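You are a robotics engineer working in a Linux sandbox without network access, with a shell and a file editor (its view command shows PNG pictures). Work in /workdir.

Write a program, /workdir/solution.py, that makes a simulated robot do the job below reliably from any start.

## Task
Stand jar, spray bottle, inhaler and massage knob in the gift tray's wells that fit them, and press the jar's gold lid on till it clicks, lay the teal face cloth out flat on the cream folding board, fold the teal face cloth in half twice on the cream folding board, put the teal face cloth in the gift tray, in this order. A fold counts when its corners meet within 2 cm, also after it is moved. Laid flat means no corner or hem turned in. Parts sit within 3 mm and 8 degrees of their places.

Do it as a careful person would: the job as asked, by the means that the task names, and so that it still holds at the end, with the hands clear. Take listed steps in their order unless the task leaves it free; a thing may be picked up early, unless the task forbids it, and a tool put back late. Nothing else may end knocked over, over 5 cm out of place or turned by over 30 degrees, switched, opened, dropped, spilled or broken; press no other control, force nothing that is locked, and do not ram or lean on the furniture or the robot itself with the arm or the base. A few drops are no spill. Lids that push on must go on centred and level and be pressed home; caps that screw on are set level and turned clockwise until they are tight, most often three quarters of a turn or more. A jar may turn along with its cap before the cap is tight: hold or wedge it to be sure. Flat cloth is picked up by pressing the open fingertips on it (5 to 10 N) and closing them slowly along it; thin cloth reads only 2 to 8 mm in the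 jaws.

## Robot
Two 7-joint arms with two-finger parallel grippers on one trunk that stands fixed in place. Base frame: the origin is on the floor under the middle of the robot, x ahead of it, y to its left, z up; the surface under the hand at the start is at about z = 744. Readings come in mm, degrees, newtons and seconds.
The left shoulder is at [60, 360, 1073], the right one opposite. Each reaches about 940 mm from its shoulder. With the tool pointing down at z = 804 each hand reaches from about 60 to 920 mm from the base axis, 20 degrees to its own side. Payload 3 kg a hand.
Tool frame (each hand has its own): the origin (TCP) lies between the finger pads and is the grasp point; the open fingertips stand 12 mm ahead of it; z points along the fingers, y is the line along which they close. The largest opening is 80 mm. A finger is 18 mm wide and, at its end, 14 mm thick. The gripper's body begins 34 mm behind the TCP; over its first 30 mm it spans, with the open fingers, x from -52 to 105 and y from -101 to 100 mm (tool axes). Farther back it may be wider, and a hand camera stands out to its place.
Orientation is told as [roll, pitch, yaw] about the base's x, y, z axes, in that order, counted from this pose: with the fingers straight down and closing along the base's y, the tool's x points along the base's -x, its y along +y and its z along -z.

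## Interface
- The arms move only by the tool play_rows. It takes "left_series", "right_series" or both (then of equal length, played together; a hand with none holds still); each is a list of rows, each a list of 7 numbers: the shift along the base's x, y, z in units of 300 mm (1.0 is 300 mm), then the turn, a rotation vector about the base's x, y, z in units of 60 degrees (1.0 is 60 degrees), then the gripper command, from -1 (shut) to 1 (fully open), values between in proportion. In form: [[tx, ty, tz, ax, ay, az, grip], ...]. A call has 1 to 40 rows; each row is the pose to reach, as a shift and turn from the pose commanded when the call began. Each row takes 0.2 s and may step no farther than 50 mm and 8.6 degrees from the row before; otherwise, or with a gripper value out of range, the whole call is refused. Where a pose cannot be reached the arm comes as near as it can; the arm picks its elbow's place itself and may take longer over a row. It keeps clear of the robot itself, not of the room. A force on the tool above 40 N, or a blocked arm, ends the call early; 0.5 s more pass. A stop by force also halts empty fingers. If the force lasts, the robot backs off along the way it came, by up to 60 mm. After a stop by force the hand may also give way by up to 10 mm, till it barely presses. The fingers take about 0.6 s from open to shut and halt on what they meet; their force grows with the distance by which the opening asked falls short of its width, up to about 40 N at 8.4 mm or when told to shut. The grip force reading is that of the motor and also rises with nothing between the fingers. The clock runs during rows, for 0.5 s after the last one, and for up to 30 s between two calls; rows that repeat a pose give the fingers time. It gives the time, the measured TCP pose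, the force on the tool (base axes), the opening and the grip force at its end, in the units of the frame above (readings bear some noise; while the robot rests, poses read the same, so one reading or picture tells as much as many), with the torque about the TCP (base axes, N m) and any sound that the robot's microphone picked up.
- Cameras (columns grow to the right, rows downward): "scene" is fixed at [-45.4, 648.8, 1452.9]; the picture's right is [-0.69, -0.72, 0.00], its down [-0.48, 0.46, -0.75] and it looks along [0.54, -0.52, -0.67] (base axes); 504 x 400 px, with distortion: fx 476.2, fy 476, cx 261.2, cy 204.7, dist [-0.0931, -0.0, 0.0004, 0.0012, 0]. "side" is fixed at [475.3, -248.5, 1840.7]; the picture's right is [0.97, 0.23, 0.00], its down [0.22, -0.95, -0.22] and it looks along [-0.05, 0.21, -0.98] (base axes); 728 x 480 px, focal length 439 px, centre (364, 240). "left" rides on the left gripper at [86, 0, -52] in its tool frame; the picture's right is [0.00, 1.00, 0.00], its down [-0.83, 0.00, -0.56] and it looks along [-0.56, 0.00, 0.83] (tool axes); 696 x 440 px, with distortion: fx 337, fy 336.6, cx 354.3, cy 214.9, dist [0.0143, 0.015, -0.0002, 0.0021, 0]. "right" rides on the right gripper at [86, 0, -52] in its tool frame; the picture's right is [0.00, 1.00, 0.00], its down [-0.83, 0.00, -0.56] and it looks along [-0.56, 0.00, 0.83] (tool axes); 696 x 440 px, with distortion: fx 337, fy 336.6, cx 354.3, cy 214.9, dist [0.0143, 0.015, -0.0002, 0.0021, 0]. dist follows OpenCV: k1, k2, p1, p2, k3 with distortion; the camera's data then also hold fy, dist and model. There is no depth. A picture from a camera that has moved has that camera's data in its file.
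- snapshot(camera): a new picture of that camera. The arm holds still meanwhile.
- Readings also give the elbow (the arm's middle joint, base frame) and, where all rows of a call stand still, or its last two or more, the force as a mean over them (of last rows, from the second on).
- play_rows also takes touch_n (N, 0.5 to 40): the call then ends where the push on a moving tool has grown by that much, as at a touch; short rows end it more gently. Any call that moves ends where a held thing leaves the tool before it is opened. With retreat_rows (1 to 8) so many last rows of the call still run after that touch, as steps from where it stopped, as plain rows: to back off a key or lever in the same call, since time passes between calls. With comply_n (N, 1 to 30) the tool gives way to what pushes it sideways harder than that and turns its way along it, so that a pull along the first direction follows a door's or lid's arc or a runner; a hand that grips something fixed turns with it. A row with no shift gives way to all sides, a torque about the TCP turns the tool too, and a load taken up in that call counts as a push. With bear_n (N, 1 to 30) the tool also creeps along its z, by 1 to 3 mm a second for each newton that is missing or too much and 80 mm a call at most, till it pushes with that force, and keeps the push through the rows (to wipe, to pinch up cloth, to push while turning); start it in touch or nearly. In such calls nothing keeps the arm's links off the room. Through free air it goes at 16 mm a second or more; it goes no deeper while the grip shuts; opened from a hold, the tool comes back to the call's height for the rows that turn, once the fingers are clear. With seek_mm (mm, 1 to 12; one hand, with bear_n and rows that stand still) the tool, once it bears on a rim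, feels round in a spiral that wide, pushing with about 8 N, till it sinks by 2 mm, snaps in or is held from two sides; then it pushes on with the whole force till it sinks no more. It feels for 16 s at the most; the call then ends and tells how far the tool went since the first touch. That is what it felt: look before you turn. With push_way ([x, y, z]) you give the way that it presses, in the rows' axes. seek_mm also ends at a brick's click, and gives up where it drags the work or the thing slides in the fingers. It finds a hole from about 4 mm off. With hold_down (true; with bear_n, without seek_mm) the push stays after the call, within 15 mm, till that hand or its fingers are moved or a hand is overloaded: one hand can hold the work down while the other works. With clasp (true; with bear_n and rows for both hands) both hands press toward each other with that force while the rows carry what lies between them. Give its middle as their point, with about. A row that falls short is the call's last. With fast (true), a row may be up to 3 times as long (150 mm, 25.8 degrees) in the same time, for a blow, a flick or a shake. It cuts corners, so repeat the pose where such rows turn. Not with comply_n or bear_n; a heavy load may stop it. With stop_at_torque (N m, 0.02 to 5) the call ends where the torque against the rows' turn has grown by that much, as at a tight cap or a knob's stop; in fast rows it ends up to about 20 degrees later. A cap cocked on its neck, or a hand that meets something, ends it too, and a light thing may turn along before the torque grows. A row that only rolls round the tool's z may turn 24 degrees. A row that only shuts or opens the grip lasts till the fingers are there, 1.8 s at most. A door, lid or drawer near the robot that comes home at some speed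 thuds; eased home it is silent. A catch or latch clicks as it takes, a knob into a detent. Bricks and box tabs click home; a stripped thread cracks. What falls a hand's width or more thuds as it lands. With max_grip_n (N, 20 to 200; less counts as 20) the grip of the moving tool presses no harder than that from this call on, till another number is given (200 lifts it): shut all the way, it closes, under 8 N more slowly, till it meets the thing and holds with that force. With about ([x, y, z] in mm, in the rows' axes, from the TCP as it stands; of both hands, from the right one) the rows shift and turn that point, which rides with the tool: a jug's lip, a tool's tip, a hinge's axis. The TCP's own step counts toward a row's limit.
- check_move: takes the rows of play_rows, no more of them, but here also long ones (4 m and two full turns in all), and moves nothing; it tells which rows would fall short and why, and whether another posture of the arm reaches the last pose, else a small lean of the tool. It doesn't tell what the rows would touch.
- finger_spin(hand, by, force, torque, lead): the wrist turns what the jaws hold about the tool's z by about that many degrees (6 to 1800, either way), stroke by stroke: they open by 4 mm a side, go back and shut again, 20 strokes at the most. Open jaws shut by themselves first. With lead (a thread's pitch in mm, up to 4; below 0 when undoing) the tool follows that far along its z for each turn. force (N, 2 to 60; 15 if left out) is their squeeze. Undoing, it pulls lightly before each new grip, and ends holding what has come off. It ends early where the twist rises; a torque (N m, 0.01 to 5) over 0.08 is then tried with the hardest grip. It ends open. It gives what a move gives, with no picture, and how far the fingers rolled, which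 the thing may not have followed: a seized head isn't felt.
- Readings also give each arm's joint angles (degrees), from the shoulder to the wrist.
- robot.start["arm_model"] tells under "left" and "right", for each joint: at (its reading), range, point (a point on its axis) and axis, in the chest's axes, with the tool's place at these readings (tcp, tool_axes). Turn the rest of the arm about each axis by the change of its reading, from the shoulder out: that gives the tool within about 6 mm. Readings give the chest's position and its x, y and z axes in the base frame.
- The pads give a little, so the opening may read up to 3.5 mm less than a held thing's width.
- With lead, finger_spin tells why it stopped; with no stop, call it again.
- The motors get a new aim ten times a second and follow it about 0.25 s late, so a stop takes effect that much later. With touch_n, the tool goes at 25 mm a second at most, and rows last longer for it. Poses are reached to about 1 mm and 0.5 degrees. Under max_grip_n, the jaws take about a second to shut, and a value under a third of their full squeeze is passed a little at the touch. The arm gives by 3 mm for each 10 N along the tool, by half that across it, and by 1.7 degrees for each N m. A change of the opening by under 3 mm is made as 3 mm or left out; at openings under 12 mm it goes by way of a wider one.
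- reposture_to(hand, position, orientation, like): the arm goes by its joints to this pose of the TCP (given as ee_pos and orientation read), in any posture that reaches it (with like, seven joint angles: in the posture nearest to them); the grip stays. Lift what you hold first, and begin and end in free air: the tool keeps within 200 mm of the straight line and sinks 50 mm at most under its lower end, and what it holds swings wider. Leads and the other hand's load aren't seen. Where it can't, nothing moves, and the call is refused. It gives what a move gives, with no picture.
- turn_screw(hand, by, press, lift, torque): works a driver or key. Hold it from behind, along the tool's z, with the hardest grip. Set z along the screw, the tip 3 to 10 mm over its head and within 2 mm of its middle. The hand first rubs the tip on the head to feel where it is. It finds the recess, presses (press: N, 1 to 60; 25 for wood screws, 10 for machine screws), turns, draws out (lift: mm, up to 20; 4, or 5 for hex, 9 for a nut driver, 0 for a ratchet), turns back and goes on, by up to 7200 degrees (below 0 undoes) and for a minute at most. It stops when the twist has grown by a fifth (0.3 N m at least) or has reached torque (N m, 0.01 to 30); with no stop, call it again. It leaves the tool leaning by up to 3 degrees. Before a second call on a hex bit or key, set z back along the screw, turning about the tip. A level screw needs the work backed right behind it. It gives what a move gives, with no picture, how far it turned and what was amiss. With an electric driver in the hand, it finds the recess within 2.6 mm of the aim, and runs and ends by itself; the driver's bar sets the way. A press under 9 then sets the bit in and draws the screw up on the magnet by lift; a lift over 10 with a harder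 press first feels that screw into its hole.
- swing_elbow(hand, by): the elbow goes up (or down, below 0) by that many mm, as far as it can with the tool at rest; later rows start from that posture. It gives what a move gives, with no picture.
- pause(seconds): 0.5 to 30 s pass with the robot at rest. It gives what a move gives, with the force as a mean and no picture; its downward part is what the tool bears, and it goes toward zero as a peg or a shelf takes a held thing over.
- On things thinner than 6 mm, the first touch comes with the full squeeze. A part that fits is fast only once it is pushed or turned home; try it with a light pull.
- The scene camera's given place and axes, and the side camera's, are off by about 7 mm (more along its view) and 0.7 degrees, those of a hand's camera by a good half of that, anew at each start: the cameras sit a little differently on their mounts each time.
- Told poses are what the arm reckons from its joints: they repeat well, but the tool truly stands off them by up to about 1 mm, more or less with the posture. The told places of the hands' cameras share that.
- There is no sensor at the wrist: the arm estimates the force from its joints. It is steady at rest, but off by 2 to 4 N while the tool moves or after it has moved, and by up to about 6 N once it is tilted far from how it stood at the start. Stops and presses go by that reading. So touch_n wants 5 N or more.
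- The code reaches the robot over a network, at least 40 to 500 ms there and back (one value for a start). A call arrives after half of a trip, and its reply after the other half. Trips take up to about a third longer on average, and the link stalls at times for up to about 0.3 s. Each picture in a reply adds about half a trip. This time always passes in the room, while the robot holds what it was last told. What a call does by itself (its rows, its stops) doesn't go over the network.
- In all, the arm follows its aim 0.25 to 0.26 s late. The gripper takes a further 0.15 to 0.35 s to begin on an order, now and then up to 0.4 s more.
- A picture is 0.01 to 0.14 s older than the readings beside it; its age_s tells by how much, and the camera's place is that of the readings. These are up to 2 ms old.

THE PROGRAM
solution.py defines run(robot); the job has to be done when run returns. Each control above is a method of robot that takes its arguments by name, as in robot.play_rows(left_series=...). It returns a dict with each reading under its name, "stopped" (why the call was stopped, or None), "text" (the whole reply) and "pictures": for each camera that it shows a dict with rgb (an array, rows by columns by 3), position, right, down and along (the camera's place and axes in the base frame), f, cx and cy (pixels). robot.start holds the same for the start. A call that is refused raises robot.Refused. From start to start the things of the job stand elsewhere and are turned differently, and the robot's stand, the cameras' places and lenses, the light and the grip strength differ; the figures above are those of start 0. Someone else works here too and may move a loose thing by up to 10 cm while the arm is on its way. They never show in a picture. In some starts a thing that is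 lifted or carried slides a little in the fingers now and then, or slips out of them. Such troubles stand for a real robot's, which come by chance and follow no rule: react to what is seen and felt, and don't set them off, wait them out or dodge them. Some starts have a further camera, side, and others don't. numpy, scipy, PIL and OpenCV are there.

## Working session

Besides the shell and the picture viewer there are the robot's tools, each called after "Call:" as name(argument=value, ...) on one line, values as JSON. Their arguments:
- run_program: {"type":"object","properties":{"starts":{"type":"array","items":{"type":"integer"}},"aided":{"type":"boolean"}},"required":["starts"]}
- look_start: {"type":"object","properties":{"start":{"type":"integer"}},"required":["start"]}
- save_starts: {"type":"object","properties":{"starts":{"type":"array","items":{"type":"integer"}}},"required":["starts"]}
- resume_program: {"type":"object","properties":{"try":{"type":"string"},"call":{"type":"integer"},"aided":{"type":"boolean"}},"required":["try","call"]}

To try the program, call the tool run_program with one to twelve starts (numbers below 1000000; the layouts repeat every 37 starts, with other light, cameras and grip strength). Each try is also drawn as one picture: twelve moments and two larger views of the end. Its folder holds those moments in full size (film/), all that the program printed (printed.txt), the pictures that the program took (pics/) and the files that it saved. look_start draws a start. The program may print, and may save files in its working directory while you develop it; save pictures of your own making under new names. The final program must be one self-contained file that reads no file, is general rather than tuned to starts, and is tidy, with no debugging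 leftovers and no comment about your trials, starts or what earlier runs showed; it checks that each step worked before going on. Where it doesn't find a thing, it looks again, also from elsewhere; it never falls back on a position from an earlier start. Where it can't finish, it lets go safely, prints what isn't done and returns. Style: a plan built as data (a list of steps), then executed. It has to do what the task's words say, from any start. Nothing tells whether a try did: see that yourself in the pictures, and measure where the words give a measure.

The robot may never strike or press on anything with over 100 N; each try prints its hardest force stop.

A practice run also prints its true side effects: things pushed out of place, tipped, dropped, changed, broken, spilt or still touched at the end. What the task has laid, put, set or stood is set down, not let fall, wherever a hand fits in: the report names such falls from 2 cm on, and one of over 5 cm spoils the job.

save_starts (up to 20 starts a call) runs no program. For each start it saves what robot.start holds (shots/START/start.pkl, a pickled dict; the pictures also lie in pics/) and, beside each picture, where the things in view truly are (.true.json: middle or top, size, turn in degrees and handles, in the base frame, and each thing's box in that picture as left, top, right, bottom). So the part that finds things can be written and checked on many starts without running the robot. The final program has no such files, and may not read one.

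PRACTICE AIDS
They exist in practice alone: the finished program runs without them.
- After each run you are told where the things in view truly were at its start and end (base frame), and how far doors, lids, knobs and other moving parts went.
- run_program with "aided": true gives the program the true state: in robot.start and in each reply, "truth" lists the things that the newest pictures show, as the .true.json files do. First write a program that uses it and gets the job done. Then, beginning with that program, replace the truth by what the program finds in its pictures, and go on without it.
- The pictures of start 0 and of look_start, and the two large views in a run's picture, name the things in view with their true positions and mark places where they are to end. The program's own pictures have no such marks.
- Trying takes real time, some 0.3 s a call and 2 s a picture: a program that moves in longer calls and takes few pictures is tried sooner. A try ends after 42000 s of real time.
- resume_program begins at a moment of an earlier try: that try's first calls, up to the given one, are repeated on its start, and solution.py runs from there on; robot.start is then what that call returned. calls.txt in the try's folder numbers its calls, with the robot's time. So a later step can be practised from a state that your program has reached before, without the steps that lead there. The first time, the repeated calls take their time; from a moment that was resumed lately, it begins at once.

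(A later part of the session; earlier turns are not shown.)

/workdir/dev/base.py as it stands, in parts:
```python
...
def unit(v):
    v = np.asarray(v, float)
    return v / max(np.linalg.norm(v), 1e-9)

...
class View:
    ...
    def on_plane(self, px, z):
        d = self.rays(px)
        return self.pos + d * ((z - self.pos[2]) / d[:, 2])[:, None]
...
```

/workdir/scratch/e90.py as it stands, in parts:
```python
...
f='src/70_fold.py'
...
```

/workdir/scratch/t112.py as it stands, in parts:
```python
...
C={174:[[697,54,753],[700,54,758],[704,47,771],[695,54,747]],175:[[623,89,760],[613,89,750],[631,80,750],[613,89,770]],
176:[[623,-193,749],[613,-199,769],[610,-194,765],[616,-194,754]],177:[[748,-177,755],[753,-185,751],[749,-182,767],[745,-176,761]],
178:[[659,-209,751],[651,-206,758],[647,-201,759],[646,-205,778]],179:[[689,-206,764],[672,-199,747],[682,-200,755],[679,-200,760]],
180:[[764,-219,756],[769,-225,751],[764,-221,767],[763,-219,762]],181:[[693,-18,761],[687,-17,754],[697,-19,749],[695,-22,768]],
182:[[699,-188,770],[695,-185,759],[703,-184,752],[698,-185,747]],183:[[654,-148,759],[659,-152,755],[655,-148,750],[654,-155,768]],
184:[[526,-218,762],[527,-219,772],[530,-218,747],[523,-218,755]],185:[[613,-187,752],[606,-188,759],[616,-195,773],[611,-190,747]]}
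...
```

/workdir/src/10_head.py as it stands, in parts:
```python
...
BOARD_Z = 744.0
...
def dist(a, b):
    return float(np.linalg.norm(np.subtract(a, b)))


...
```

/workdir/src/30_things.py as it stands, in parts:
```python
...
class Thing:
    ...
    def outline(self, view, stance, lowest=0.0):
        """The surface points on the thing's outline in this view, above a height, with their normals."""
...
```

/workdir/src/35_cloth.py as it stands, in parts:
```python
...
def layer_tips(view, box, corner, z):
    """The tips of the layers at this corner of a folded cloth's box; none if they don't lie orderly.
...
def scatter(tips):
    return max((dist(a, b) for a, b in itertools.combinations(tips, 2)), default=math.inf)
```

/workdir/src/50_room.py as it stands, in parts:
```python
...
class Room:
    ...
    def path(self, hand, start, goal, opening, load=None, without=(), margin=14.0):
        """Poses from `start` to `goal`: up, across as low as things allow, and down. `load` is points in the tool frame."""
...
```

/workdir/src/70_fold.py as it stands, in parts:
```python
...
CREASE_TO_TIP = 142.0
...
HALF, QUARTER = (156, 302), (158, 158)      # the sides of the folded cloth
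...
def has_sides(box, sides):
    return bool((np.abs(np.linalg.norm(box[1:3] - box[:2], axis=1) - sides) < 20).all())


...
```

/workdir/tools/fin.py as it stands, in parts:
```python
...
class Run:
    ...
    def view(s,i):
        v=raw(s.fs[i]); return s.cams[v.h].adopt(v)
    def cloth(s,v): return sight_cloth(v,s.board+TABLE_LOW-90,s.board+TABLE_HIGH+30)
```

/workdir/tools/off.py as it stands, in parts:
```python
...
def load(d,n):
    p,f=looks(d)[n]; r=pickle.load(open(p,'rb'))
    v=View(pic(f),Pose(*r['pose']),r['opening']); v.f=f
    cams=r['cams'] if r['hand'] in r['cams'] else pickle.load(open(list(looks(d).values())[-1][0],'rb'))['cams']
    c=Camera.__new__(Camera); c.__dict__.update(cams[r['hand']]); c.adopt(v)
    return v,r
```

```bash
cd /workdir; cat scratch/t112.py; cat tools/fin.py; cat tools/build.sh; ls runs/051_start177; head -30 runs/051_start177/calls.txt
```

```text
import sys; sys.path.insert(0,'/workdir/tools')
from fin import *
C={174:[[697,54,753],[700,54,758],[704,47,771],[695,54,747]],175:[[623,89,760],[613,89,750],[631,80,750],[613,89,770]],
176:[[623,-193,749],[613,-199,769],[610,-194,765],[616,-194,754]],177:[[748,-177,755],[753,-185,751],[749,-182,767],[745,-176,761]],
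178:[[659,-209,751],[651,-206,758],[647,-201,759],[646,-205,778]],179:[[689,-206,764],[672,-199,747],[682,-200,755],[679,-200,760]],
180:[[764,-219,756],[769,-225,751],[764,-221,767],[763,-219,762]],181:[[693,-18,761],[687,-17,754],[697,-19,749],[695,-22,768]],
182:[[699,-188,770],[695,-185,759],[703,-184,752],[698,-185,747]],183:[[654,-148,759],[659,-152,755],[655,-148,750],[654,-155,768]],
184:[[526,-218,762],[527,-219,772],[530,-218,747],[523,-218,755]],185:[[613,-187,752],[606,-188,759],[616,-195,773],[611,-190,747]]}
if __name__=='__main__':
  ims=[]
  for s,c in C.items():
    r=Run(f'051_start{s}'); c=np.array(c,float); c=c[c[:,2].argsort()]
    n=len(r.fs); hi=[i for i in range(n-8,n) if json.load(open(r.fs[i][:-4]+'.json'))['position'][2]>1185][-1]
    v=r.view(hi+1); px=v.project(c); m=px.mean(0).round().astype(int); K=5; W=40
    im=cv2.resize(cv2.getRectSubPix(bgr(v.rgb),(2*W,2*W),(float(m[0])-.5,float(m[1])-.5)),None,fx=K,fy=K,interpolation=cv2.INTER_CUBIC)
    for k,p in enumerate(px): q=((p-m+W+.5)*K).astype(int); cv2.circle(im,tuple(q),3,(0,0,255),-1); cv2.putText(im,str(k),tuple(q+3),0,.5,(0,255,255),1)
    cv2.putText(im,f'{s} cam {(v.place-c.mean(0)).round()}',(4,18),0,.55,(255,255,255),2); ims.append(im)
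  cv2.imwrite('scratch/a.png',np.vstack([np.hstack(ims[k:k+4]) for k in (0,4,8)]))
"""Views of a run of the final build, calibrated as the program does."""
from off import *
def raw(f):
    d=pic(f); C=np.array([d[k] for k in('right','down','along')]).T
    M=np.array([[0,1,0],[-0.829,0,-0.559],[-0.559,0,0.829]]).T
    u,_,vt=np.linalg.svd(C@M.T); R=u@vt
    v=View(d,Pose(np.array(d['position'])-R@CAMERA_SPOT,R),80); v.f=f; v.n=int(os.path.basename(f).split('_')[0]); v.h=f.split('_')[-1][:-4]
    return v
def files(d): return sorted([f for f in glob.glob(d+'/pics/*.png') if not os.path.basename(f).startswith('000')],key=lambda f:int(os.path.basename(f).split('_')[0]))
def clocks(d): return [float(l.split()[1]) for l in open(d+'/calls.txt') if 'snapshot' in l]
class Run:
    def __init__(s,name):
        s.d=d='/workdir/runs/'+name; s.fs=files(d); s.t=clocks(d)
        s.calls=[int(l.split()[0]) for l in open(d+'/calls.txt') if 'snapshot' in l]
        p=f'/workdir/scratch/cam_{name}.pkl'
        if os.path.exists(p): cs=pickle.load(open(p,'rb'))
        else:
            vs=[raw(f) for f in s.fs[:6]]; b=find_board(vs[:2])
            cs={h:Camera([v for v in vs if v.h==h],b).__dict__ for h in HANDS}; pickle.dump(cs,open(p,'wb'))
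        s.cams={}
        for h in HANDS: s.cams[h]=Camera.__new__(Camera); s.cams[h].__dict__.update(cs[h])
        s.board=np.mean([c.board for c in s.cams.values()],0)
    def view(s,i):
        v=raw(s.fs[i]); return s.cams[v.h].adopt(v)
    def cloth(s,v): return sight_cloth(v,s.board+TABLE_LOW-90,s.board+TABLE_HIGH+30)
#!/bin/bash
# build.sh final | build.sh [extra files]
cd /workdir
if [ "$1" = final ]; then cat src/*.py | grep -v '#DBG$' > solution.py; else cat src/*.py dev/debug.py "$@" > solution.py; fi
python3 -c "import ast;ast.parse(open('/workdir/solution.py').read())" && python3 -c "
import sys;sys.path.insert(0,'/workdir');import solution" && wc -l solution.py
python3 -m pyflakes solution.py 2>/dev/null | head
calls.txt
film
film.png
pics
printed.txt
solution.py
1 1.8 s play_rows
2 2.0 s snapshot
3 2.4 s snapshot
4 5.1 s play_rows
5 7.5 s play_rows
6 7.8 s snapshot
7 10.6 s play_rows
8 10.8 s snapshot
9 15.4 s play_rows
10 19.4 s play_rows
11 19.7 s snapshot
12 22.8 s play_rows
13 23.0 s snapshot
14 30.1 s play_rows
15 30.4 s snapshot
16 36.6 s play_rows
17 36.8 s snapshot
18 38.5 s play_rows
19 39.7 s play_rows
20 41.5 s play_rows
21 41.7 s snapshot
22 47.1 s play_rows
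23 48.4 s play_rows
24 49.7 s play_rows
25 50.8 s play_rows
26 55.2 s play_rows
27 59.2 s play_rows
28 59.4 s snapshot
29 65.1 s play_rows
30 69.4 s play_rows
```

```bash
cd /workdir; cat src/10_head.py src/35_cloth.py
```

```text
"""Pack a gift tray: four things into their wells, the lid onto the jar, and a face cloth
that is spread on the folding board, folded twice and laid into the tray's compartment.

Lengths are in mm, angles in degrees, all in the robot's base frame.
"""
import contextlib
import functools
import itertools
import math
from collections import namedtuple

import cv2
import numpy as np
from scipy import ndimage
from scipy.optimize import least_squares
from scipy.spatial import cKDTree
from scipy.spatial.transform import Rotation

HANDS = ("left", "right")
OTHER = {"left": "right", "right": "left"}
SIDE = {"left": 1, "right": -1}
UP = np.array([0.0, 0.0, 1.0])

# Measures of the workplace, from the board's middle.
TABLE_Z = 740.0
BOARD_Z = 744.0
BOARD_HALF = 183.0
EDGE_BLOOM = 1.7                            # the bright board looks this much wider
TABLE_LOW, TABLE_HIGH = np.array([-220.0, -475.0]), np.array([220.0, 505.0])
WALL_X = 228.0
KEEP_OUT = (((-170, 605), (230, 1100), 1010), ((-450, 530), (-210, 1100), 830),
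            ((15, -1000), (230, -495), 1010), ((-230, -1000), (15, -530), 830))

# Measures of the tray, in its own frame: x along the row of wells, y toward that row.
TRAY_HALF = np.array([103.0, 134.0])
TRAY_WALL = 4.0
TRAY_FLOOR_Z, INSERT_Z, RIM_Z = 744.0, 760.2, 770.0
INSERT_FROM = 65.0
COMPARTMENT, COMPARTMENT_HALF = np.array([0.0, -33.0]), np.array([98.0, 97.0])
WELLS = {"jar": (-69.8, 98.2, 22.5), "spray bottle": (-16.9, 98.2, 15.8),
         "inhaler": (28.1, 98.2, 9.2), "massage knob": (72.1, 98.2, 12.7)}

# Measures of the robot; those of a hand are in its tool frame.
SHOULDER = {"left": np.array([60.0, 360.0, 1073.0]), "right": np.array([60.0, -360.0, 1073.0])}
UPPER_ARM, FOREARM, WRIST_OFFSET, WRIST_BACK = 326.6, 392.8, 88.0, 207.0
CAMERA_SPOT = np.array([86.0, 0.0, -52.0])
CAMERA_TILT = 34.0
PAD_SPOT = np.array([0.3, 44.8, 1.4])       # the middle of what the camera sees of an open finger's pad
FINGERTIP = 12.0

Pose = namedtuple("Pose", "p R")            # a place and axes (columns)


class Trouble(Exception):
    """A step cannot be completed."""


# ---------------------------------------------------------------- geometry

def first(option):
    return option[0]


def unit(v):
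    v = np.asarray(v, float)
    return v / max(np.linalg.norm(v), 1e-9)


def dist(a, b):
    return float(np.linalg.norm(np.subtract(a, b)))


def at_height(xy, z):
    xy = np.asarray(xy, float)[..., :2]
    return np.concatenate([xy, np.full(xy.shape[:-1] + (1,), float(z))], -1)


def heading(v):
    return math.degrees(math.atan2(v[1], v[0]))


def direction(angle):
    return np.array([math.cos(math.radians(angle)), math.sin(math.radians(angle))])


def across(v):
    return np.array([-v[1], v[0]])


def spin(angle):
    return np.column_stack([direction(angle), direction(angle + 90)])


def wrap(angle, period=360.0):
    return (angle + period / 2) % period - period / 2


def ring(n):
    a = np.arange(n) * 2 * math.pi / n
    return np.column_stack([np.cos(a), np.sin(a)])


def disc(radius):
    return cv2.getStructuringElement(cv2.MORPH_ELLIPSE, (2 * int(radius) + 1,) * 2)


def turn(axis, angle):
    return Rotation.from_rotvec(unit(axis) * math.radians(angle)).as_matrix()


def tool(yaw=0.0, pitch=0.0, roll=0.0):
    """The tool's axes for an orientation; a negative pitch points the fingers ahead."""
    return Rotation.from_euler("xyz", [roll, pitch, yaw], degrees=True).as_matrix() * [-1, 1, -1]


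def angles_of(R):
    """Yaw, pitch and roll of the tool's axes."""
    return Rotation.from_matrix(R * [-1, 1, -1]).as_euler("xyz", degrees=True)[::-1]


def shifted(pose, by):
    return Pose(pose.p + by, pose.R)


def between(a, b, share):
    return Pose(a.p + (b.p - a.p) * share, tool(*(angles_of(a.R) * (1 - share) + angles_of(b.R) * share)))


def turn_between(a, b):
    """The turn from one pose to another, by a way that does not lead through the yaw of 180."""
    return max(math.degrees(Rotation.from_matrix(b.R @ a.R.T).magnitude()), *np.abs(angles_of(b.R) - angles_of(a.R)))


def relative(frame, pose):
    return Pose((pose.p - frame.p) @ frame.R, frame.R.T @ pose.R)


def absolute(frame, pose):
    return Pose(frame.p + frame.R @ pose.p, frame.R @ pose.R)


def upright(p):
    return Pose(np.asarray(p, float), np.eye(3))


# ---------------------------------------------------------------- the cloth

CLOTH_SIDE = 296.0
CLOTH_Z = 748.0
STRIPE = (18.0, 30.0)       # from the striped hem
TIP_ROUNDING = 7.0
CORNER_INSET = 14.0         # a pinch lies this far along the hem from its corner

Pinch = namedtuple("Pinch", "edge inward")      # a point of the outline, and the direction into the cloth


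class Corner(namedtuple("Corner", "tip hems")):
    """A free corner, with the directions of its striped hem and of its plain one."""

    def pinch(self, hem):
        return Pinch(self.tip + CORNER_INSET * self.hems[hem], self.hems[1 - hem])


def corner_parts(hems, step):
    """The patches round a corner with these hems, as weights: two of teal, one of the stripe, two beside the cloth."""
    half = round(48 / step)
    offsets = np.stack(np.meshgrid(*[np.arange(-half, half + 1) * step] * 2, indexing="ij"), -1)
    along, inward = np.moveaxis(offsets @ hems.T, -1, 0)
    near = (along > 3) & (along < 24)
    parts = (near & (inward > 3) & (inward < STRIPE[0] - 3), near & (inward > STRIPE[1] + 3) & (inward < STRIPE[1] + 9),
             near & (inward > STRIPE[0] + 3) & (inward < STRIPE[1] - 3),
             (along > -8) & (along < -2.5) & (inward > -6) & (inward < 32),
             (inward > -8) & (inward < -2.5) & (along > -6) & (along < 24))
    return [np.float32(part / part.sum()) for part in parts]


class Cloth:
    """The cloth as a picture shows it from above."""

    def __init__(self, plan, teal, shape):
        self.plan, self.teal, self.shape = plan, teal, shape
        contour = max(cv2.findContours(shape.astype(np.uint8), cv2.RETR_EXTERNAL, cv2.CHAIN_APPROX_NONE)[0], key=len)
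        self.outline = ndimage.gaussian_filter1d(plan.place(contour[:, 0, ::-1]), 1.5, axis=0, mode="wrap")
        self.area = shape.sum() * plan.step ** 2
        self.middle = plan.grid[shape].mean(0)
        self.whole = not (ndimage.binary_dilation(shape, iterations=4) & ~plan.seen).any()

    def corners(self):
        """The corners that lie free, known by their right angle and the end of a stripe."""
        rows, columns = (slice(max(c.min() - 35, 0), c.max() + 35) for c in np.nonzero(self.shape))
        shapes = [np.array([direction(a), side * across(direction(a))]) for a in range(0, 360, 6) for side in (-1, 1)]
        beside = self.plan.seen & ~self.shape
        maps = [np.float32(m[rows, columns]) for m in (self.teal, self.teal, self.shape & ~self.teal, beside, beside)]
        scores = np.array([np.prod([cv2.filter2D(m, -1, part, borderType=cv2.BORDER_CONSTANT)
                                    for m, part in zip(maps, corner_parts(hems, self.plan.step))], 0) for hems in shapes])
        found = []
        for _ in range(6):
            best, row, column = np.unravel_index(scores.argmax(), scores.shape)
            if scores[best, row, column] < 0.85:
                break
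            top, left = max(row - 12, 0), max(column - 12, 0)
            window = scores[:, top:row + 13, left:column + 13]
            alike, down, right = np.nonzero(window > scores[best, row, column] - 0.04)
            tip = self.plan.place([rows.start + top + down.mean(), columns.start + left + right.mean()])
            found.append(Corner(tip, np.array([unit(hem) for hem in np.mean([shapes[k] for k in alike], 0)])))
            window[:] = 0
        return found

    def covers(self, points):
        return self.plan.read(self.shape.astype(np.float32), points) > 0.5

    def pinch_near(self, xy):
        """The pinch at the point of the outline that is nearest to xy."""
        edge = self.outline[np.linalg.norm(self.outline - xy, axis=1).argmin()]
        around = edge + 25 * ring(36)
        return Pinch(edge, unit((around[self.covers(around)] - edge).sum(0)))

    def bulges(self):
        """Pinches where the outline juts out, the sharpest first."""
        filled = self.covers(self.outline[:, None] + 30 * ring(36)).mean(1) - np.linalg.norm(self.outline - self.middle, axis=1) / 1500
        peaks = np.nonzero(filled == ndimage.minimum_filter1d(filled, 45, mode="wrap"))[0]
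        return [self.pinch_near(self.outline[k]) for k in sorted(peaks, key=lambda k: filled[k])]

    def ends(self):
        """Pinches at the two points of the outline that lie farthest apart."""
        points = self.outline[::3]
        lengths = np.linalg.norm(points[:, None] - points, axis=-1)
        return [self.pinch_near(points[k]) for k in np.unravel_index(lengths.argmax(), lengths.shape)]

    def hem_run(self, corner, hem):
        """How far one of a corner's hems runs on in the open, about straight."""
        for length in range(30, 140, 5):
            point = corner.tip + length * corner.hems[hem]
            pinch = self.pinch_near(point)
            if dist(pinch.edge, point) > 3 + 0.1 * length or pinch.inward @ corner.hems[1 - hem] < 0.85:
                break
        return length

    def box(self, ahead):
        """The corners of the smallest rectangle round the cloth: near right, far right, far left, near left."""
        points = cv2.boxPoints(cv2.minAreaRect(self.outline.astype(np.float32))).astype(float)
        along = max((unit(b - a) for a, b in zip(points, np.roll(points, 1, 0))), key=lambda side: side @ ahead)
        return np.array([max(points, key=lambda p: p @ (x * along + y * across(along))) for x, y in ((-1, -1), (1, -1), (1, 1), (-1, 1))])

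    def square(self):
        """The tips of the four corners, ordered as those of the box, if the cloth lies flat; else None."""
        if len(self.corners) != 4:
            return None
        tips = np.array([min((corner.tip for corner in self.corners), key=lambda tip: dist(tip, p)) for p in self.box((1, 0))])
        sides = np.linalg.norm(tips - np.roll(tips, 1, 0), axis=1)
        diagonals = np.linalg.norm(tips[:2] - tips[2:], axis=1) / math.sqrt(2)
        inside = tips + 12 * np.array([unit(tips.mean(0) - tip) for tip in tips])
        filled = self.covers(np.linspace(inside, np.roll(inside, 1, 0), 40)).all()
        return tips if filled and min(*sides, *diagonals) > CLOTH_SIDE - 16 else None

    def blocks(self):
        """Columns as high as the cloth may be heaped."""
        depth = ndimage.distance_transform_edt(self.shape)[::20, ::20] * self.plan.step
        highest = 80 if self.area < 0.4 * CLOTH_SIDE ** 2 else 40
        return [Block(*xy, 0, 0, 0, 20, TABLE_Z + min(25 + 1.3 * d, highest), True)
                for xy, d in zip(self.plan.grid[::20, ::20][depth > 6], depth[depth > 6])]


def sight_cloth(view, low, high, least=2500):
    """The largest patch of the cloth that the view shows between these bounds, or None."""
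    plan = Plan(view, low, high, CLOTH_Z, 1.5)
    teal = ndimage.binary_opening((likeness(plan.colour, *TEAL) > 0.3) & plan.seen, iterations=1)
    labels, count = ndimage.label(ndimage.binary_fill_holes(cv2.morphologyEx(teal.astype(np.uint8), cv2.MORPH_CLOSE, disc(8))))
    areas = np.bincount(labels.ravel(), minlength=2)[1:] * plan.step ** 2
    return Cloth(plan, teal, labels == areas.argmax() + 1) if areas.max() > least else None


def layer_tips(view, box, corner, z):
    """The tips of the layers at this corner of a folded cloth's box; none if they don't lie orderly.

    The outline shows the tips that stick out, and the end of the stripe that of the top layer.
    """
    tip = box[corner]
    outward = np.array([unit(tip - box[corner - 1]), unit(tip - box[(corner + 1) % 4])])
    plan = Plan(view, tip - 150, tip + 150, z, 0.75)
    near = (np.abs((tip - plan.grid) @ outward.T - 45) < 60).all(-1)
    teal = ndimage.binary_opening((likeness(plan.colour, *TEAL) > 0.3) & plan.seen, iterations=2)
    if (teal & near).sum() < 4000:
        return []
    level = plan.colour[..., 2]
    pale = (cv2.morphologyEx(teal.astype(np.uint8), cv2.MORPH_CLOSE, disc(13)) > 0) & (level > np.median(level[teal]) + 0.3)
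    even = ndimage.gaussian_gradient_magnitude(level, 1.0) < 0.022
    labels, count = ndimage.label(ndimage.binary_opening(pale & even & near & ~teal, iterations=2))
    if not count:
        return []
    stripe = plan.grid[labels == np.bincount(labels.ravel())[1:].argmax() + 1]
    along = np.linalg.svd(stripe - stripe.mean(0), full_matrices=False)[2][0]
    along, aside = sorted((way * np.sign(way @ outward.sum(0)) for way in (along, across(along))), key=lambda way: -abs(way @ along))
    reach = stripe @ along
    tips = [stripe[reach > reach.max() - 8].mean(0) + 3.5 * along + (np.mean(STRIPE) + 3) * aside]
    points = plan.grid[teal & near]
    for way in (direction(15) @ outward, direction(75) @ outward):
        tips.append(points[(points @ way).argmax()] + TIP_ROUNDING * (outward.sum(0) - way))
    log('tips', np.ptp(reach), *tips) #DBG
    return tips


def scatter(tips):
    return max((dist(a, b) for a, b in itertools.combinations(tips, 2)), default=math.inf)
```

```bash
cd /workdir; cat > scratch/t120.py <<'EOF'
import sys; sys.path.insert(0,'/workdir/tools'); sys.path.insert(0,'/workdir/scratch')
from fin import *
from t112 import C
import itertools
for s,c in C.items():
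    c=np.array(c,float); c=c[c[:,2].argsort()]
    H=max(np.linalg.norm((a-b)[:2]) for a,b in itertools.combinations(c,2)); D=max(np.linalg.norm(a-b) for a,b in itertools.combinations(c,2))
    r=Run(f'051_start{s}'); n=len(r.fs)
    his=[i for i in range(n-9,n) if json.load(open(r.fs[i][:-4]+'.json'))['position'][2]>1185]
    out=[]
    for hi in his[-2:]:
        cl=r.cloth(r.view(hi)); v=r.view(hi+1)
        best=None
        for ah in ((1,0),(0,1),(-1,0),(0,-1)):
            box=cl.box(ah)
            for corner in (1,2):
                if np.linalg.norm(box[corner]-c[:,:2].mean(0))<60 and best is None:
                    t=layer_tips(v,box,corner,BOARD_Z+17)
                    best=np.array(t)
        out.append(best)
    print(s,'H %.1f D %.1f dz %.0f'%(H,D,np.ptp(c[:,2])),'| before %.1f after %.1f'%tuple(scatter(list(o)) if o is not None and len(o) else -1 for o in out))
    print('    true',(c[:,:2]-c[:,:2].mean(0)).round().tolist(),'seen',(out[-1]-c[:,:2].mean(0)).round().tolist())
EOF
python3 scratch/t120.py
```

```text
174 H 11.4 D 26.6 dz 24 | before 17.1 after 7.7
    true [[-4.0, 2.0], [-2.0, 2.0], [1.0, 2.0], [5.0, -5.0]] seen [[3.0, -6.0], [6.0, 2.0], [8.0, -2.0]]
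175 H 20.1 D 28.4 dz 20 | before 16.6 after 16.6
    true [[-7.0, 2.0], [11.0, -7.0], [3.0, 2.0], [-7.0, 2.0]] seen [[-7.0, -1.0], [8.0, 2.0], [10.0, -4.0]]
176 H 13.0 D 23.2 dz 20 | before 19.6 after 18.0
    true [[8.0, 2.0], [0.0, 1.0], [-6.0, 1.0], [-2.0, -4.0]] seen [[-6.0, -4.0], [11.0, 3.0], [7.0, 6.0]]
177 H 12.0 D 16.8 dz 16 | before 14.6 after 10.8
    true [[4.0, -5.0], [-1.0, 3.0], [-4.0, 4.0], [0.0, -2.0]] seen [[3.0, -6.0], [-1.0, 4.0], [6.0, 2.0]]
178 H 14.4 D 30.2 dz 27 | before 14.5 after 15.2
    true [[8.0, -4.0], [0.0, -1.0], [-4.0, 4.0], [-5.0, 0.0]] seen [[-5.0, -4.0], [1.0, 6.0], [10.0, 2.0]]
179 H 18.4 D 25.0 dz 17 | before 14.6 after 9.4
    true [[-8.0, 2.0], [2.0, 1.0], [-2.0, 1.0], [8.0, -5.0]] seen [[5.0, -5.0], [2.0, 2.0], [10.0, -2.0]]
180 H 8.5 D 17.2 dz 16 | before 14.0 after 8.7
    true [[4.0, -4.0], [-1.0, 2.0], [-2.0, 2.0], [-1.0, 0.0]] seen [[2.0, -5.0], [3.0, 2.0], [3.0, 4.0]]
181 H 10.2 D 19.3 dz 19 | before 12.5 after 7.6
    true [[4.0, 0.0], [-6.0, 2.0], [0.0, 1.0], [2.0, -3.0]] seen [[1.0, -5.0], [6.0, 1.0], [6.0, 0.0]]
182 H 8.1 D 23.2 dz 23 | before 15.7 after 10.6
    true [[-1.0, 0.0], [4.0, 2.0], [-4.0, 0.0], [0.0, -2.0]] seen [[2.0, -6.0], [6.0, 2.0], [3.0, 4.0]]
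183 H 7.1 D 19.3 dz 18 | before 18.5 after 10.1
    true [[-0.0, 3.0], [4.0, -1.0], [-2.0, 3.0], [-2.0, -4.0]] seen [[-4.0, -5.0], [3.0, 2.0], [1.0, 4.0]]
184 H 7.0 D 25.2 dz 25 | before 23.0 after 12.2
    true [[4.0, 0.0], [-4.0, 0.0], [-0.0, 0.0], [0.0, -1.0]] seen [[-1.0, -8.0], [4.0, -0.0], [3.0, 3.0]]
185 H 12.2 D 26.9 dz 26 | before 13.4 after 9.9
    true [[-0.0, 0.0], [2.0, 3.0], [-6.0, 2.0], [4.0, -5.0]] seen [[1.0, -3.0], [6.0, 4.0], [2.0, 7.0]]
```

```bash
cd /workdir; cat src/40_arms.py; nproc; free -g | head -2; df -h /workdir | tail -1
```

```text
# ---------------------------------------------------------------- the arms

FELL_SHORT = "the arm fell short"


def box_points(x, y, z, step=12.0):
    """Points on the surface of a box."""
    grid = np.stack(np.meshgrid(*[np.linspace(a, b, math.ceil((b - a) / step) + 1) for a, b in (x, y, z)], indexing="ij"), -1)
    inner = np.zeros(grid.shape[:3], bool)
    inner[1:-1, 1:-1, 1:-1] = True
    return grid[~inner]


HAND_BODY = np.vstack([box_points((-20, 20), (-101, 101), (-74, -34), 14), box_points((-52, -28), (-16, 16), (-90, -43)),
                       box_points((68, 108), (-16, 16), (-76, -36), 14), box_points((20, 68), (-6, 6), (-80, -62)),
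                       box_points((-22, 22), (-101, 101), (-100, -99), 25),
                       *(at_height(52 * ring(12), z) for z in (-110, -150, -200))])


@functools.lru_cache(maxsize=32)
def hand_points(opening):
    """Points on the hand, in its tool frame."""
    finger = np.array([[x, opening / 2 + share * thickness, z] for x in (-9.5, 0, 9.5) for share in (0, 0.5, 1)
                       for z, thickness in ((FINGERTIP, 14), (4, 14), (-6, 16), (-16, 20), (-26, 25))])
    return np.vstack([finger, finger * (1, -1, 1), HAND_BODY])


def bearing(hand, xy):
    return heading(np.asarray(xy)[:2] - SHOULDER[hand][:2])


def stretch(hand, pose):
    """How far the wrist lies from the shoulder."""
    arm = pose.p - WRIST_BACK * pose.R[:, 2] - SHOULDER[hand]
    along = arm @ pose.R[:, 2]
    return math.hypot(along, np.linalg.norm(arm - along * pose.R[:, 2]) - WRIST_OFFSET)


def wrist_bend(hand, pose):
    """How far the tool points below the line of the forearm, with the elbow up, and how far aside."""
    ahead = direction(bearing(hand, pose.p))
    lean = math.atan2(pose.R[:2, 2] @ ahead, -pose.R[2, 2])
    out = dist(pose.p[:2], SHOULDER[hand][:2]) - WRIST_BACK * math.sin(lean) - WRIST_OFFSET * math.cos(lean)
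    up = pose.p[2] - SHOULDER[hand][2] - WRIST_BACK * pose.R[2, 2] - WRIST_OFFSET * math.sin(lean)
    length = math.hypot(out, up)
    corner = math.acos(np.clip((FOREARM ** 2 + length ** 2 - UPPER_ARM ** 2) / (2 * FOREARM * length), -1, 1))
    return math.degrees(math.atan2(up, out) - corner - lean) + 78, math.degrees(math.asin(pose.R[:2, 2] @ across(ahead)))


def reach_left(hand, pose):
    """How well the arm reaches this pose: above 0 it does."""
    length, (bend, aside) = stretch(hand, pose), wrist_bend(hand, pose)
    twist = (angles_of(pose.R)[0] - bearing(hand, pose.p)) * SIDE[hand]
    return min(710 - length, (length - 195) / 3, 115 - twist, twist + 190, 2 * (bend + max(28, abs(aside) - 12)), 2 * (170 - bend))


def hands_apart(poses, opening):
    """The gap between the two hands at these poses."""
    left, right = (poses[hand].p + hand_points(opening) @ poses[hand].R.T for hand in HANDS)
    return cKDTree(left).query(right)[0].min()


class Arms:
    """Moves and pictures of the robot, in absolute poses. Openings are in mm."""

    def __init__(self, robot):
        self.robot, self.reading = robot, robot.start
        self.opening = {hand: 80.0 for hand in HANDS}
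        self.cameras = {}
        self.sounds = []

    def pose(self, hand):
        roll, pitch, yaw = self.reading[hand + "_orientation"]
        return Pose(np.array(self.reading[hand + "_ee_pos"], float), tool(yaw, pitch, roll))

    def width(self, hand):
        return self.reading[hand + "_width"]

    def dropped(self, hand):
        return self.width(hand) < 2 or "left the tool" in (self.reading.get("stopped") or "")

    def twisted(self, hand):
        """Whether the shoulder or the wrist has turned over, so that its joints soon come to their ends."""
        joints = self.reading[hand + "_joint angles"]
        return abs(joints[0] + SIDE[hand] * bearing(hand, self.pose(hand).p)) > 100 or (joints[5] < 0 and abs(joints[4]) > 100)

    def reposture(self, hand, point, yaw):
        """Go to the point by the joints, ending with the elbow up and the fingers down."""
        out = bearing(hand, point)
        with contextlib.suppress(self.robot.Refused):
            self.reading = self.robot.reposture_to(hand=hand, position=point.tolist(), orientation=[0, 0, yaw],
                                                   like=[-SIDE[hand] * out, 10, 0, 115, 0, 55, SIDE[hand] * (yaw - out)])

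    def raise_elbow(self, hand):
        with contextlib.suppress(self.robot.Refused):
            self.reading = self.robot.swing_elbow(hand=hand, by=60)

    def look(self, hand):
        view = View(self.robot.snapshot(camera=hand)["pictures"][hand], self.pose(hand), self.width(hand))
        return self.cameras[hand].adopt(view) if hand in self.cameras else view

    def rows(self, hand, track):
        start = self.pose(hand)
        return [[*((pose.p - start.p) / 300).tolist(),
                 *(Rotation.from_matrix(pose.R @ start.R.T).as_rotvec(degrees=True) / 60).tolist(),
                 float(np.clip(opening / 40 - 1, -1, 1))] for pose, opening in track]

    def play(self, tracks, **options):
        """Play, for each hand, a list of (pose, opening). Returns why it was stopped, or None."""
        count = max(map(len, tracks.values()))
        tracks = {hand: track + track[-1:] * (count - len(track)) for hand, track in tracks.items()}
        done = 0
        while done < count:
            end = min(done + 40, count)
            for hand, track in tracks.items():
                end = next((i for i in range(done + 1, end) if turn_between(self.pose(hand), track[i][0]) > 160), end)
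            self.reading = self.robot.play_rows(
                **{hand + "_series": self.rows(hand, track[done:end]) for hand, track in tracks.items()}, **options)
            self.opening.update({hand: track[end - 1][1] for hand, track in tracks.items()})
            self.sounds.append(self.reading.get("heard"))
            if self.reading["stopped"]:
                return self.reading["stopped"]
            for hand, track in tracks.items():
                here, aim, ahead = self.pose(hand), track[end - 1][0], track[min(end, count - 1)][0]
                short = any(key.startswith(hand + " hand out of reach") for key in self.reading)
                if short and (dist(here.p, aim.p) > 3 or turn_between(here, aim) > 2):
                    return FELL_SHORT
                if end < count and (dist(here.p, ahead.p) > 49 or turn_between(here, ahead) > 8.5):
                    return FELL_SHORT
            done = end
        return None

    def move(self, paths, opening=None, step=42.0, ease=True, **options):
        """Move each hand through its list of poses, all hands in step. Returns why it was stopped, or None."""
        paths = {hand: [self.pose(hand), *path] for hand, path in paths.items()}
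        count = max(map(len, paths.values()))
        paths = {hand: path + path[-1:] * (count - len(path)) for hand, path in paths.items()}
        lengths = np.max([[max(dist(a.p, b.p) / step, turn_between(a, b) / 7.0, 1e-4) for a, b in zip(path, path[1:])]
                          for path in paths.values()], 0)
        marks = np.concatenate([[0], lengths.cumsum()])
        halts = [0] + [i for i in range(1, count - 1) if ease and any(
            unit(path[i].p - path[i - 1].p) @ unit(path[i + 1].p - path[i].p) < 0.5 for path in paths.values())] + [count - 1]
        times = []
        for a, b in zip(marks[halts], marks[halts[1:]]):
            paces = np.array([0.5, *[1.0] * max(math.ceil(b - a - 0.9), 0), 0.4]) if ease and b - a > 0.5 \
                else np.ones(math.ceil(b - a))
            times += list(a + (b - a) * paces.cumsum() / paces.sum())
        places = np.interp(times, marks, np.arange(count))
        legs = np.minimum(places.astype(int), count - 2)
        return self.play({hand: [(between(path[i], path[i + 1], place - i), self.opening[hand] if opening is None else opening)
                                 for i, place in zip(legs, places)] for hand, path in paths.items()}, **options)

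    def go(self, hand, *path, **options):
        return self.move({hand: path}, **options)

    def grip(self, hand, opening):
        self.play({hand: [(self.pose(hand), opening)]})

    def press(self, hand, force, rows):
        """Bear straight down with this force."""
        return self.play({hand: [(self.pose(hand), self.opening[hand])] * rows}, bear_n=force, push_way=[0, 0, -1])

    def pinch(self, poses, opening):
        """Set each hand's open fingertips on the cloth at its pose, and close them slowly along it."""
        self.move({hand: [shifted(pose, 22 * UP)] for hand, pose in poses.items()})
        for hand, pose in poses.items():
            self.go(hand, shifted(pose, -6 * UP), touch_n=5)
        for shares in ((1, 1, 1, 0.7, 0.4, 0, 0), (0, 0), (0, 0)):
            if not self.play({hand: [(self.pose(hand), opening * share) for share in shares] for hand in poses}, bear_n=6):
                break
2
               total        used        free      shared  buff/cache   available
Mem:               3           0           3           0           0           3
/dev/vda        252G  2.5G   79G   4% /
```

```bash
cd /workdir; f=$(ls shots/0/pics/*scene.true.json 2>/dev/null || ls shots/*/pics/*true.json | head -1); python3 - <<EOF
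import json
d=json.load(open("$f"))
for t in (d if isinstance(d,list) else d.get('things',d)):
    s=json.dumps(t)
    if 'cloth' in s: print(s[:900])
EOF
cat > scratch/t121.py <<'EOF'
import sys; sys.path.insert(0,'/workdir/tools'); sys.path.insert(0,'/workdir/scratch')
from fin import *
from t112 import C
import itertools
def stack(cl,v,c):
    # find the box orientation such that "ahead" is along the stripe's normal as in the program
    res=[]
    for ah in ((1,0),(0,1),(-1,0),(0,-1)):
        box=cl.box(ah)
        for corner in (1,2):
            if np.linalg.norm(box[corner]-c)<60:
                ahead,out=unit(box[1]-box[0]),unit(box[corner]-box[3-corner])
                hidden=(cl.outline[(box[corner]-cl.outline)@out<50]@ahead).min()+CREASE_TO_TIP
                t=np.array(layer_tips(v,box,corner,BOARD_Z+17))
                res.append((ahead,out,hidden,t,box))
    return res
for s,c in C.items():
    c=np.array(c,float); c=c[c[:,2].argsort()]; m=c[:,:2].mean(0)
    r=Run(f'051_start{s}'); n=len(r.fs)
    his=[i for i in range(n-9,n) if json.load(open(r.fs[i][:-4]+'.json'))['position'][2]>1185]
    print(s)
    for hi in his[-2:]:
        cl=r.cloth(r.view(hi)); v=r.view(hi+1)
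        for ahead,out,hidden,t,box in stack(cl,v,m):
            print('   ahead',ahead.round(1),'out',out.round(1),'hidden %.0f'%(hidden-m@ahead),'tips a',((t-m)@ahead).round(),'o',((t-m)@out).round(),'true a',((c[:,:2]-m)@ahead).round(),'o',((c[:,:2]-m)@out).round())
EOF
python3 scratch/t121.py
```

```text
{"name": "teal face cloth", "centre": [394.0, 374.0, 762.0], "corners": [[334.0, 304.0, 747.0], [395.0, 250.0, 743.0], [434.0, 507.0, 743.0], [399.0, 501.0, 744.0]], "top_z": 801.0, "own_corners": [[477.0, 422.0, 753.0], [417.0, 305.0, 743.0], [395.0, 250.0, 743.0], [434.0, 507.0, 743.0]], "lies_open": 0.28, "box": [130, 268, 257, 357]}
174
   ahead [1. 0.] out [-0.  1.] hidden -7 tips a [ 5.  1. 10.] o [-45. -28. -43.] true a [-4. -2.  1.  5.] o [ 2.  2.  2. -5.]
   ahead [-0.  1.] out [1. 0.] hidden -41 tips a [-45. -28. -43.] o [ 5.  1. 10.] true a [ 2.  2.  2. -5.] o [-4. -2.  1.  5.]
   ahead [ 1. -0.] out [0. 1.] hidden -9 tips a [3. 6. 8.] o [-6.  2. -2.] true a [-4. -2.  1.  5.] o [ 2.  2.  2. -5.]
   ahead [0. 1.] out [ 1. -0.] hidden -3 tips a [-6.  2. -2.] o [3. 6. 8.] true a [ 2.  2.  2. -5.] o [-4. -2.  1.  5.]
175
   ahead [1.  0.1] out [-0.1  1. ] hidden -5 tips a [-11.  -6.   5.] o [-25. -18. -30.] true a [-7. 10.  3. -7.] o [ 3. -8.  2.  3.]
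   ahead [-0.1  1. ] out [1.  0.1] hidden -31 tips a [-25. -18. -30.] o [-11.  -6.   5.] true a [ 3. -8.  2.  3.] o [-7. 10.  3. -7.]
   ahead [1.  0.1] out [-0.1  1. ] hidden -2 tips a [-7.  9.  9.] o [-0.  2. -5.] true a [-7. 10.  3. -7.] o [ 3. -8.  2.  3.]
   ahead [-0.1  1. ] out [1.  0.1] hidden -5 tips a [-0.  2. -5.] o [-7.  9.  9.] true a [ 3. -8.  2.  3.] o [-7. 10.  3. -7.]
176
   ahead [1.  0.1] out [-0.1  1. ] hidden 4 tips a [-6.  5.  9.] o [-34. -18. -21.] true a [ 8.  1. -5. -3.] o [ 2.  1.  1. -4.]
   ahead [-0.1  1. ] out [1.  0.1] hidden -35 tips a [-34. -18. -21.] o [-6.  5.  9.] true a [ 2.  1.  1. -4.] o [ 8.  1. -5. -3.]
   ahead [1.  0.1] out [-0.1  1. ] hidden 0 tips a [-6. 11.  8.] o [-3.  2.  5.] true a [ 8.  1. -5. -3.] o [ 1.  1.  1. -4.]
   ahead [-0.1  1. ] out [1.  0.1] hidden -4 tips a [-3.  2.  5.] o [-6. 11.  8.] true a [ 1.  1.  1. -4.] o [ 8.  1. -5. -3.]
177
   ahead [ 1.  -0.2] out [0.2 1. ] hidden 4 tips a [6. 5. 7.] o [-42. -27. -34.] true a [ 5. -1. -4.  1.] o [-4.  3.  3. -2.]
   ahead [0.2 1. ] out [ 1.  -0.2] hidden -43 tips a [-42. -27. -34.] o [6. 5. 7.] true a [-4.  3.  3. -2.] o [ 5. -1. -4.  1.]
   ahead [ 1.  -0.1] out [0.1 1. ] hidden -2 tips a [ 4. -1.  5.] o [-5.  4.  2.] true a [ 5. -1. -4.  1.] o [-4.  3.  3. -2.]
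   ahead [0.1 1. ] out [ 1.  -0.1] hidden -3 tips a [-5.  4.  2.] o [ 4. -1.  5.] true a [-4.  3.  3. -2.] o [ 5. -1. -4.  1.]
178
   ahead [ 1.  -0.1] out [0.1 1. ] hidden 1 tips a [-6. -3.  6.] o [-32. -18. -27.] true a [ 9.  0. -4. -5.] o [-3. -1.  4. -0.]
   ahead [0.1 1. ] out [ 1.  -0.1] hidden -37 tips a [-32. -18. -27.] o [-6. -3.  6.] true a [-3. -1.  4. -0.] o [ 9.  0. -4. -5.]
   ahead [ 1.  -0.1] out [0.1 1. ] hidden 2 tips a [-4.  0.  9.] o [-4.  6.  3.] true a [ 9.  0. -4. -5.] o [-3. -1.  4. -0.]
   ahead [0.1 1. ] out [ 1.  -0.1] hidden -4 tips a [-4.  6.  3.] o [-4.  0.  9.] true a [-3. -1.  4. -0.] o [ 9.  0. -4. -5.]
179
   ahead [1.  0.1] out [-0.1  1. ] hidden -8 tips a [4. 1. 8.] o [-40. -26. -36.] true a [-8.  2. -1.  8.] o [ 3.  1.  1. -5.]
   ahead [-0.1  1. ] out [1.  0.1] hidden -35 tips a [-40. -26. -36.] o [4. 1. 8.] true a [ 3.  1.  1. -5.] o [-8.  2. -1.  8.]
   ahead [1. 0.] out [-0.  1.] hidden -7 tips a [ 5.  2. 10.] o [-6.  2. -3.] true a [-8.  2. -1.  8.] o [ 3.  1.  1. -5.]
   ahead [-0.  1.] out [1. 0.] hidden 1 tips a [-6.  2. -3.] o [ 5.  2. 10.] true a [ 3.  1.  1. -5.] o [-8.  2. -1.  8.]
180
   ahead [ 1.  -0.1] out [0.1 1. ] hidden 4 tips a [7. 8. 7.] o [-42. -28. -34.] true a [ 4. -1. -2. -1.] o [-4.  2.  2. -0.]
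   ahead [0.1 1. ] out [ 1.  -0.1] hidden -47 tips a [-42. -28. -34.] o [7. 8. 7.] true a [-4.  2.  2. -0.] o [ 4. -1. -2. -1.]
   ahead [ 1.  -0.1] out [0.1 1. ] hidden -4 tips a [2. 3. 3.] o [-5.  2.  4.] true a [ 4. -1. -2. -1.] o [-4.  2.  2. -0.]
   ahead [0.1 1. ] out [ 1.  -0.1] hidden -8 tips a [-5.  2.  4.] o [2. 3. 3.] true a [-4.  2.  2. -0.] o [ 4. -1. -2. -1.]
181
   ahead [1. 0.] out [0. 1.] hidden 1 tips a [-1.  5.  5.] o [-38. -27. -33.] true a [ 4. -6.  0.  2.] o [ 0.  2.  1. -3.]
   ahead [0. 1.] out [1. 0.] hidden -38 tips a [-38. -27. -33.] o [-1.  5.  5.] true a [ 0.  2.  1. -3.] o [ 4. -6.  0.  2.]
   ahead [ 1. -0.] out [0. 1.] hidden -2 tips a [1. 6. 6.] o [-5.  1.  0.] true a [ 4. -6. -0.  2.] o [ 0.  2.  1. -3.]
   ahead [0. 1.] out [ 1. -0.] hidden -5 tips a [-5.  1.  0.] o [1. 6. 6.] true a [ 0.  2.  1. -3.] o [ 4. -6. -0.  2.]
182
   ahead [1.  0.1] out [-0.1  1. ] hidden 2 tips a [1. 3. 7.] o [-42. -26. -30.] true a [-1.  4. -4. -0.] o [ 1.  1.  1. -3.]
   ahead [-0.1  1. ] out [1.  0.1] hidden -42 tips a [-42. -26. -30.] o [1. 3. 7.] true a [ 1.  1.  1. -3.] o [-1.  4. -4. -0.]
   ahead [1.  0.2] out [-0.2  1. ] hidden -2 tips a [1. 6. 3.] o [-7.  1.  4.] true a [-1.  4. -4. -0.] o [ 1.  1.  1. -3.]
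   ahead [-0.2  1. ] out [1.  0.2] hidden -4 tips a [-7.  1.  4.] o [1. 6. 3.] true a [ 1.  1.  1. -3.] o [-1.  4. -4. -0.]
183
   ahead [1. 0.] out [-0.  1.] hidden -10 tips a [-12.  -5.  -5.] o [-32. -15. -21.] true a [-0.  3. -1. -2.] o [ 3. -1.  3. -4.]
   ahead [-0.  1.] out [1. 0.] hidden -26 tips a [-32. -15. -21.] o [-12.  -5.  -5.] true a [ 3. -1.  3. -4.] o [-0.  3. -1. -2.]
   ahead [ 1. -0.] out [0. 1.] hidden -5 tips a [-4.  3.  1.] o [-5.  2.  4.] true a [-1.  4. -2. -1.] o [ 3. -1.  3. -4.]
   ahead [0. 1.] out [ 1. -0.] hidden 3 tips a [-5.  2.  4.] o [-4.  3.  1.] true a [ 3. -1.  3. -4.] o [-1.  4. -2. -1.]
184
   ahead [ 1.  -0.2] out [0.2 1. ] hidden -4 tips a [-2.  6.  4.] o [-32. -13. -10.] true a [ 3. -3. -1.  1.] o [ 1. -0.  0. -1.]
   ahead [0.2 1. ] out [ 1.  -0.2] hidden -23 tips a [-32. -13. -10.] o [-2.  6.  4.] true a [ 1. -0.  0. -1.] o [ 3. -3. -1.  1.]
   ahead [ 1.  -0.2] out [0.2 1. ] hidden -4 tips a [1. 4. 3.] o [-8.  0.  4.] true a [ 3. -3. -1.  1.] o [ 1. -0.  0. -1.]
   ahead [0.2 1. ] out [ 1.  -0.2] hidden 3 tips a [-8.  0.  4.] o [1. 4. 3.] true a [ 1. -0.  0. -1.] o [ 3. -3. -1.  1.]
185
   ahead [1.  0.2] out [-0.2  1. ] hidden -2 tips a [-1. -2.  4.] o [-38. -25. -36.] true a [-0.  2. -5.  4.] o [ 0.  3.  3. -6.]
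   ahead [-0.2  1. ] out [1.  0.2] hidden -46 tips a [-38. -25. -36.] o [-1. -2.  4.] true a [ 0.  3.  3. -6.] o [-0.  2. -5.  4.]
   ahead [1.  0.1] out [-0.1  1. ] hidden -4 tips a [1. 6. 2.] o [-3.  3.  6.] true a [-0.  2. -5.  4.] o [ 0.  3.  3. -6.]
   ahead [-0.1  1. ] out [1.  0.1] hidden -8 tips a [-3.  3.  6.] o [1. 6. 2.] true a [ 0.  3.  3. -6.] o [-0.  2. -5.  4.]
```

```bash
cd /workdir; cat > scratch/t122.py <<'EOF'
import sys; sys.path.insert(0,'/workdir/tools'); sys.path.insert(0,'/workdir/scratch')
from fin import *
for s in range(174,186):
    r=Run(f'051_start{s}'); n=len(r.fs)
    P=[json.load(open(f[:-4]+'.json'))['position'] for f in r.fs]
    print(s,end=': ')
    for i in range(max(n-130,20),n-1):
        if P[i][2]>1150 and P[i+1][2]<1020:
            cl=r.cloth(r.view(i))
            if not cl: continue
            box=cl.box((1,0))
            kind='Q' if has_sides(box,QUARTER) else 'H' if has_sides(box,HALF) else None
            if not kind: continue
            onb=(np.abs(box.mean(0)-r.board)<150).all()
            if not onb: continue
            if kind=='H':
                o=[]
                for k,corner in enumerate((1,2)):
                    t=np.array(layer_tips(r.view(i+1+k),box,corner,BOARD_Z+17))
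                    o.append('%.0f(a%.0f)'%(scatter(list(t)),np.ptp(t@unit(box[1]-box[0]))) if len(t) else '--')
                print('H',*o,end=' ')
            else:
                v=r.view(i+1); aim=v.on_plane(np.array([[354.,215.]]),760)[0]
                corner=min((1,2),key=lambda c:dist(box[c],aim))
                ahead,out=unit(box[1]-box[0]),unit(box[corner]-box[3-corner])
                hidden=(cl.outline[(box[corner]-cl.outline)@out<50]@ahead).min()+CREASE_TO_TIP
                t=layer_tips(v,box,corner,BOARD_Z+17)
                if t and hidden<(np.array(t)@ahead).min(): t.append(np.mean(t,0)+(hidden-np.mean(np.array(t)@ahead))*ahead)
                t=np.array(t)
                print('Q %.0f (side %.0f out %.0f) |'%((scatter(list(t)),np.ptp(t@ahead),np.ptp(t@out)) if len(t) else (99,0,0)),end=' ')
    print()
EOF
python3 scratch/t122.py
```

```text
174: H 16(a6) 10(a4) Q 17 (side 15 out 16) | H 8(a5) 8(a8) Q 17 (side 12 out 17) | 
175: H 17(a6) 20(a16) Q 10 (side 9 out 5) | 
176: H 13(a8) 9(a9) Q 75 (side 53 out 59) | Q 52 (side 50 out 38) | H 26(a6) 49(a48) H 18(a4) 7(a3) Q 86 (side 17 out 85) | Q 14 (side 14 out 6) | H 10(a5) 9(a9) Q 16 (side 14 out 12) | 
177: H 17(a4) 6(a1) Q 13 (side 6 out 12) | 
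178: H 17(a4) 8(a5) Q 15 (side 8 out 15) | 
179: H 12(a8) 8(a8) Q 12 (side 12 out 12) | 
180: H 18(a4) 6(a1) Q 15 (side 8 out 14) | 
181: H 11(a4) 10(a10) Q 10 (side 9 out 9) | H -- 81(a43) H -- 75(a48) H 75(a34) 51(a40) H 10(a6) 9(a9) Q 12 (side 9 out 11) | 
182: H 9(a3) 8(a8) Q 14 (side 12 out 11) | H -- -- H 48(a46) 53(a46) H 24(a24) 39(a35) H 9(a5) 9(a9) Q 15 (side 10 out 14) | H 17(a6) 10(a3) Q 14 (side 7 out 14) | 
183: H 14(a6) 9(a5) Q 19 (side 7 out 18) | Q 10 (side 10 out 7) | H 10(a5) 9(a9) Q 17 (side 13 out 13) | 
184: H 22(a4) 7(a6) Q 16 (side 9 out 16) | 
185: H 12(a11) 8(a8) Q 14 (side 9 out 14) | 
```

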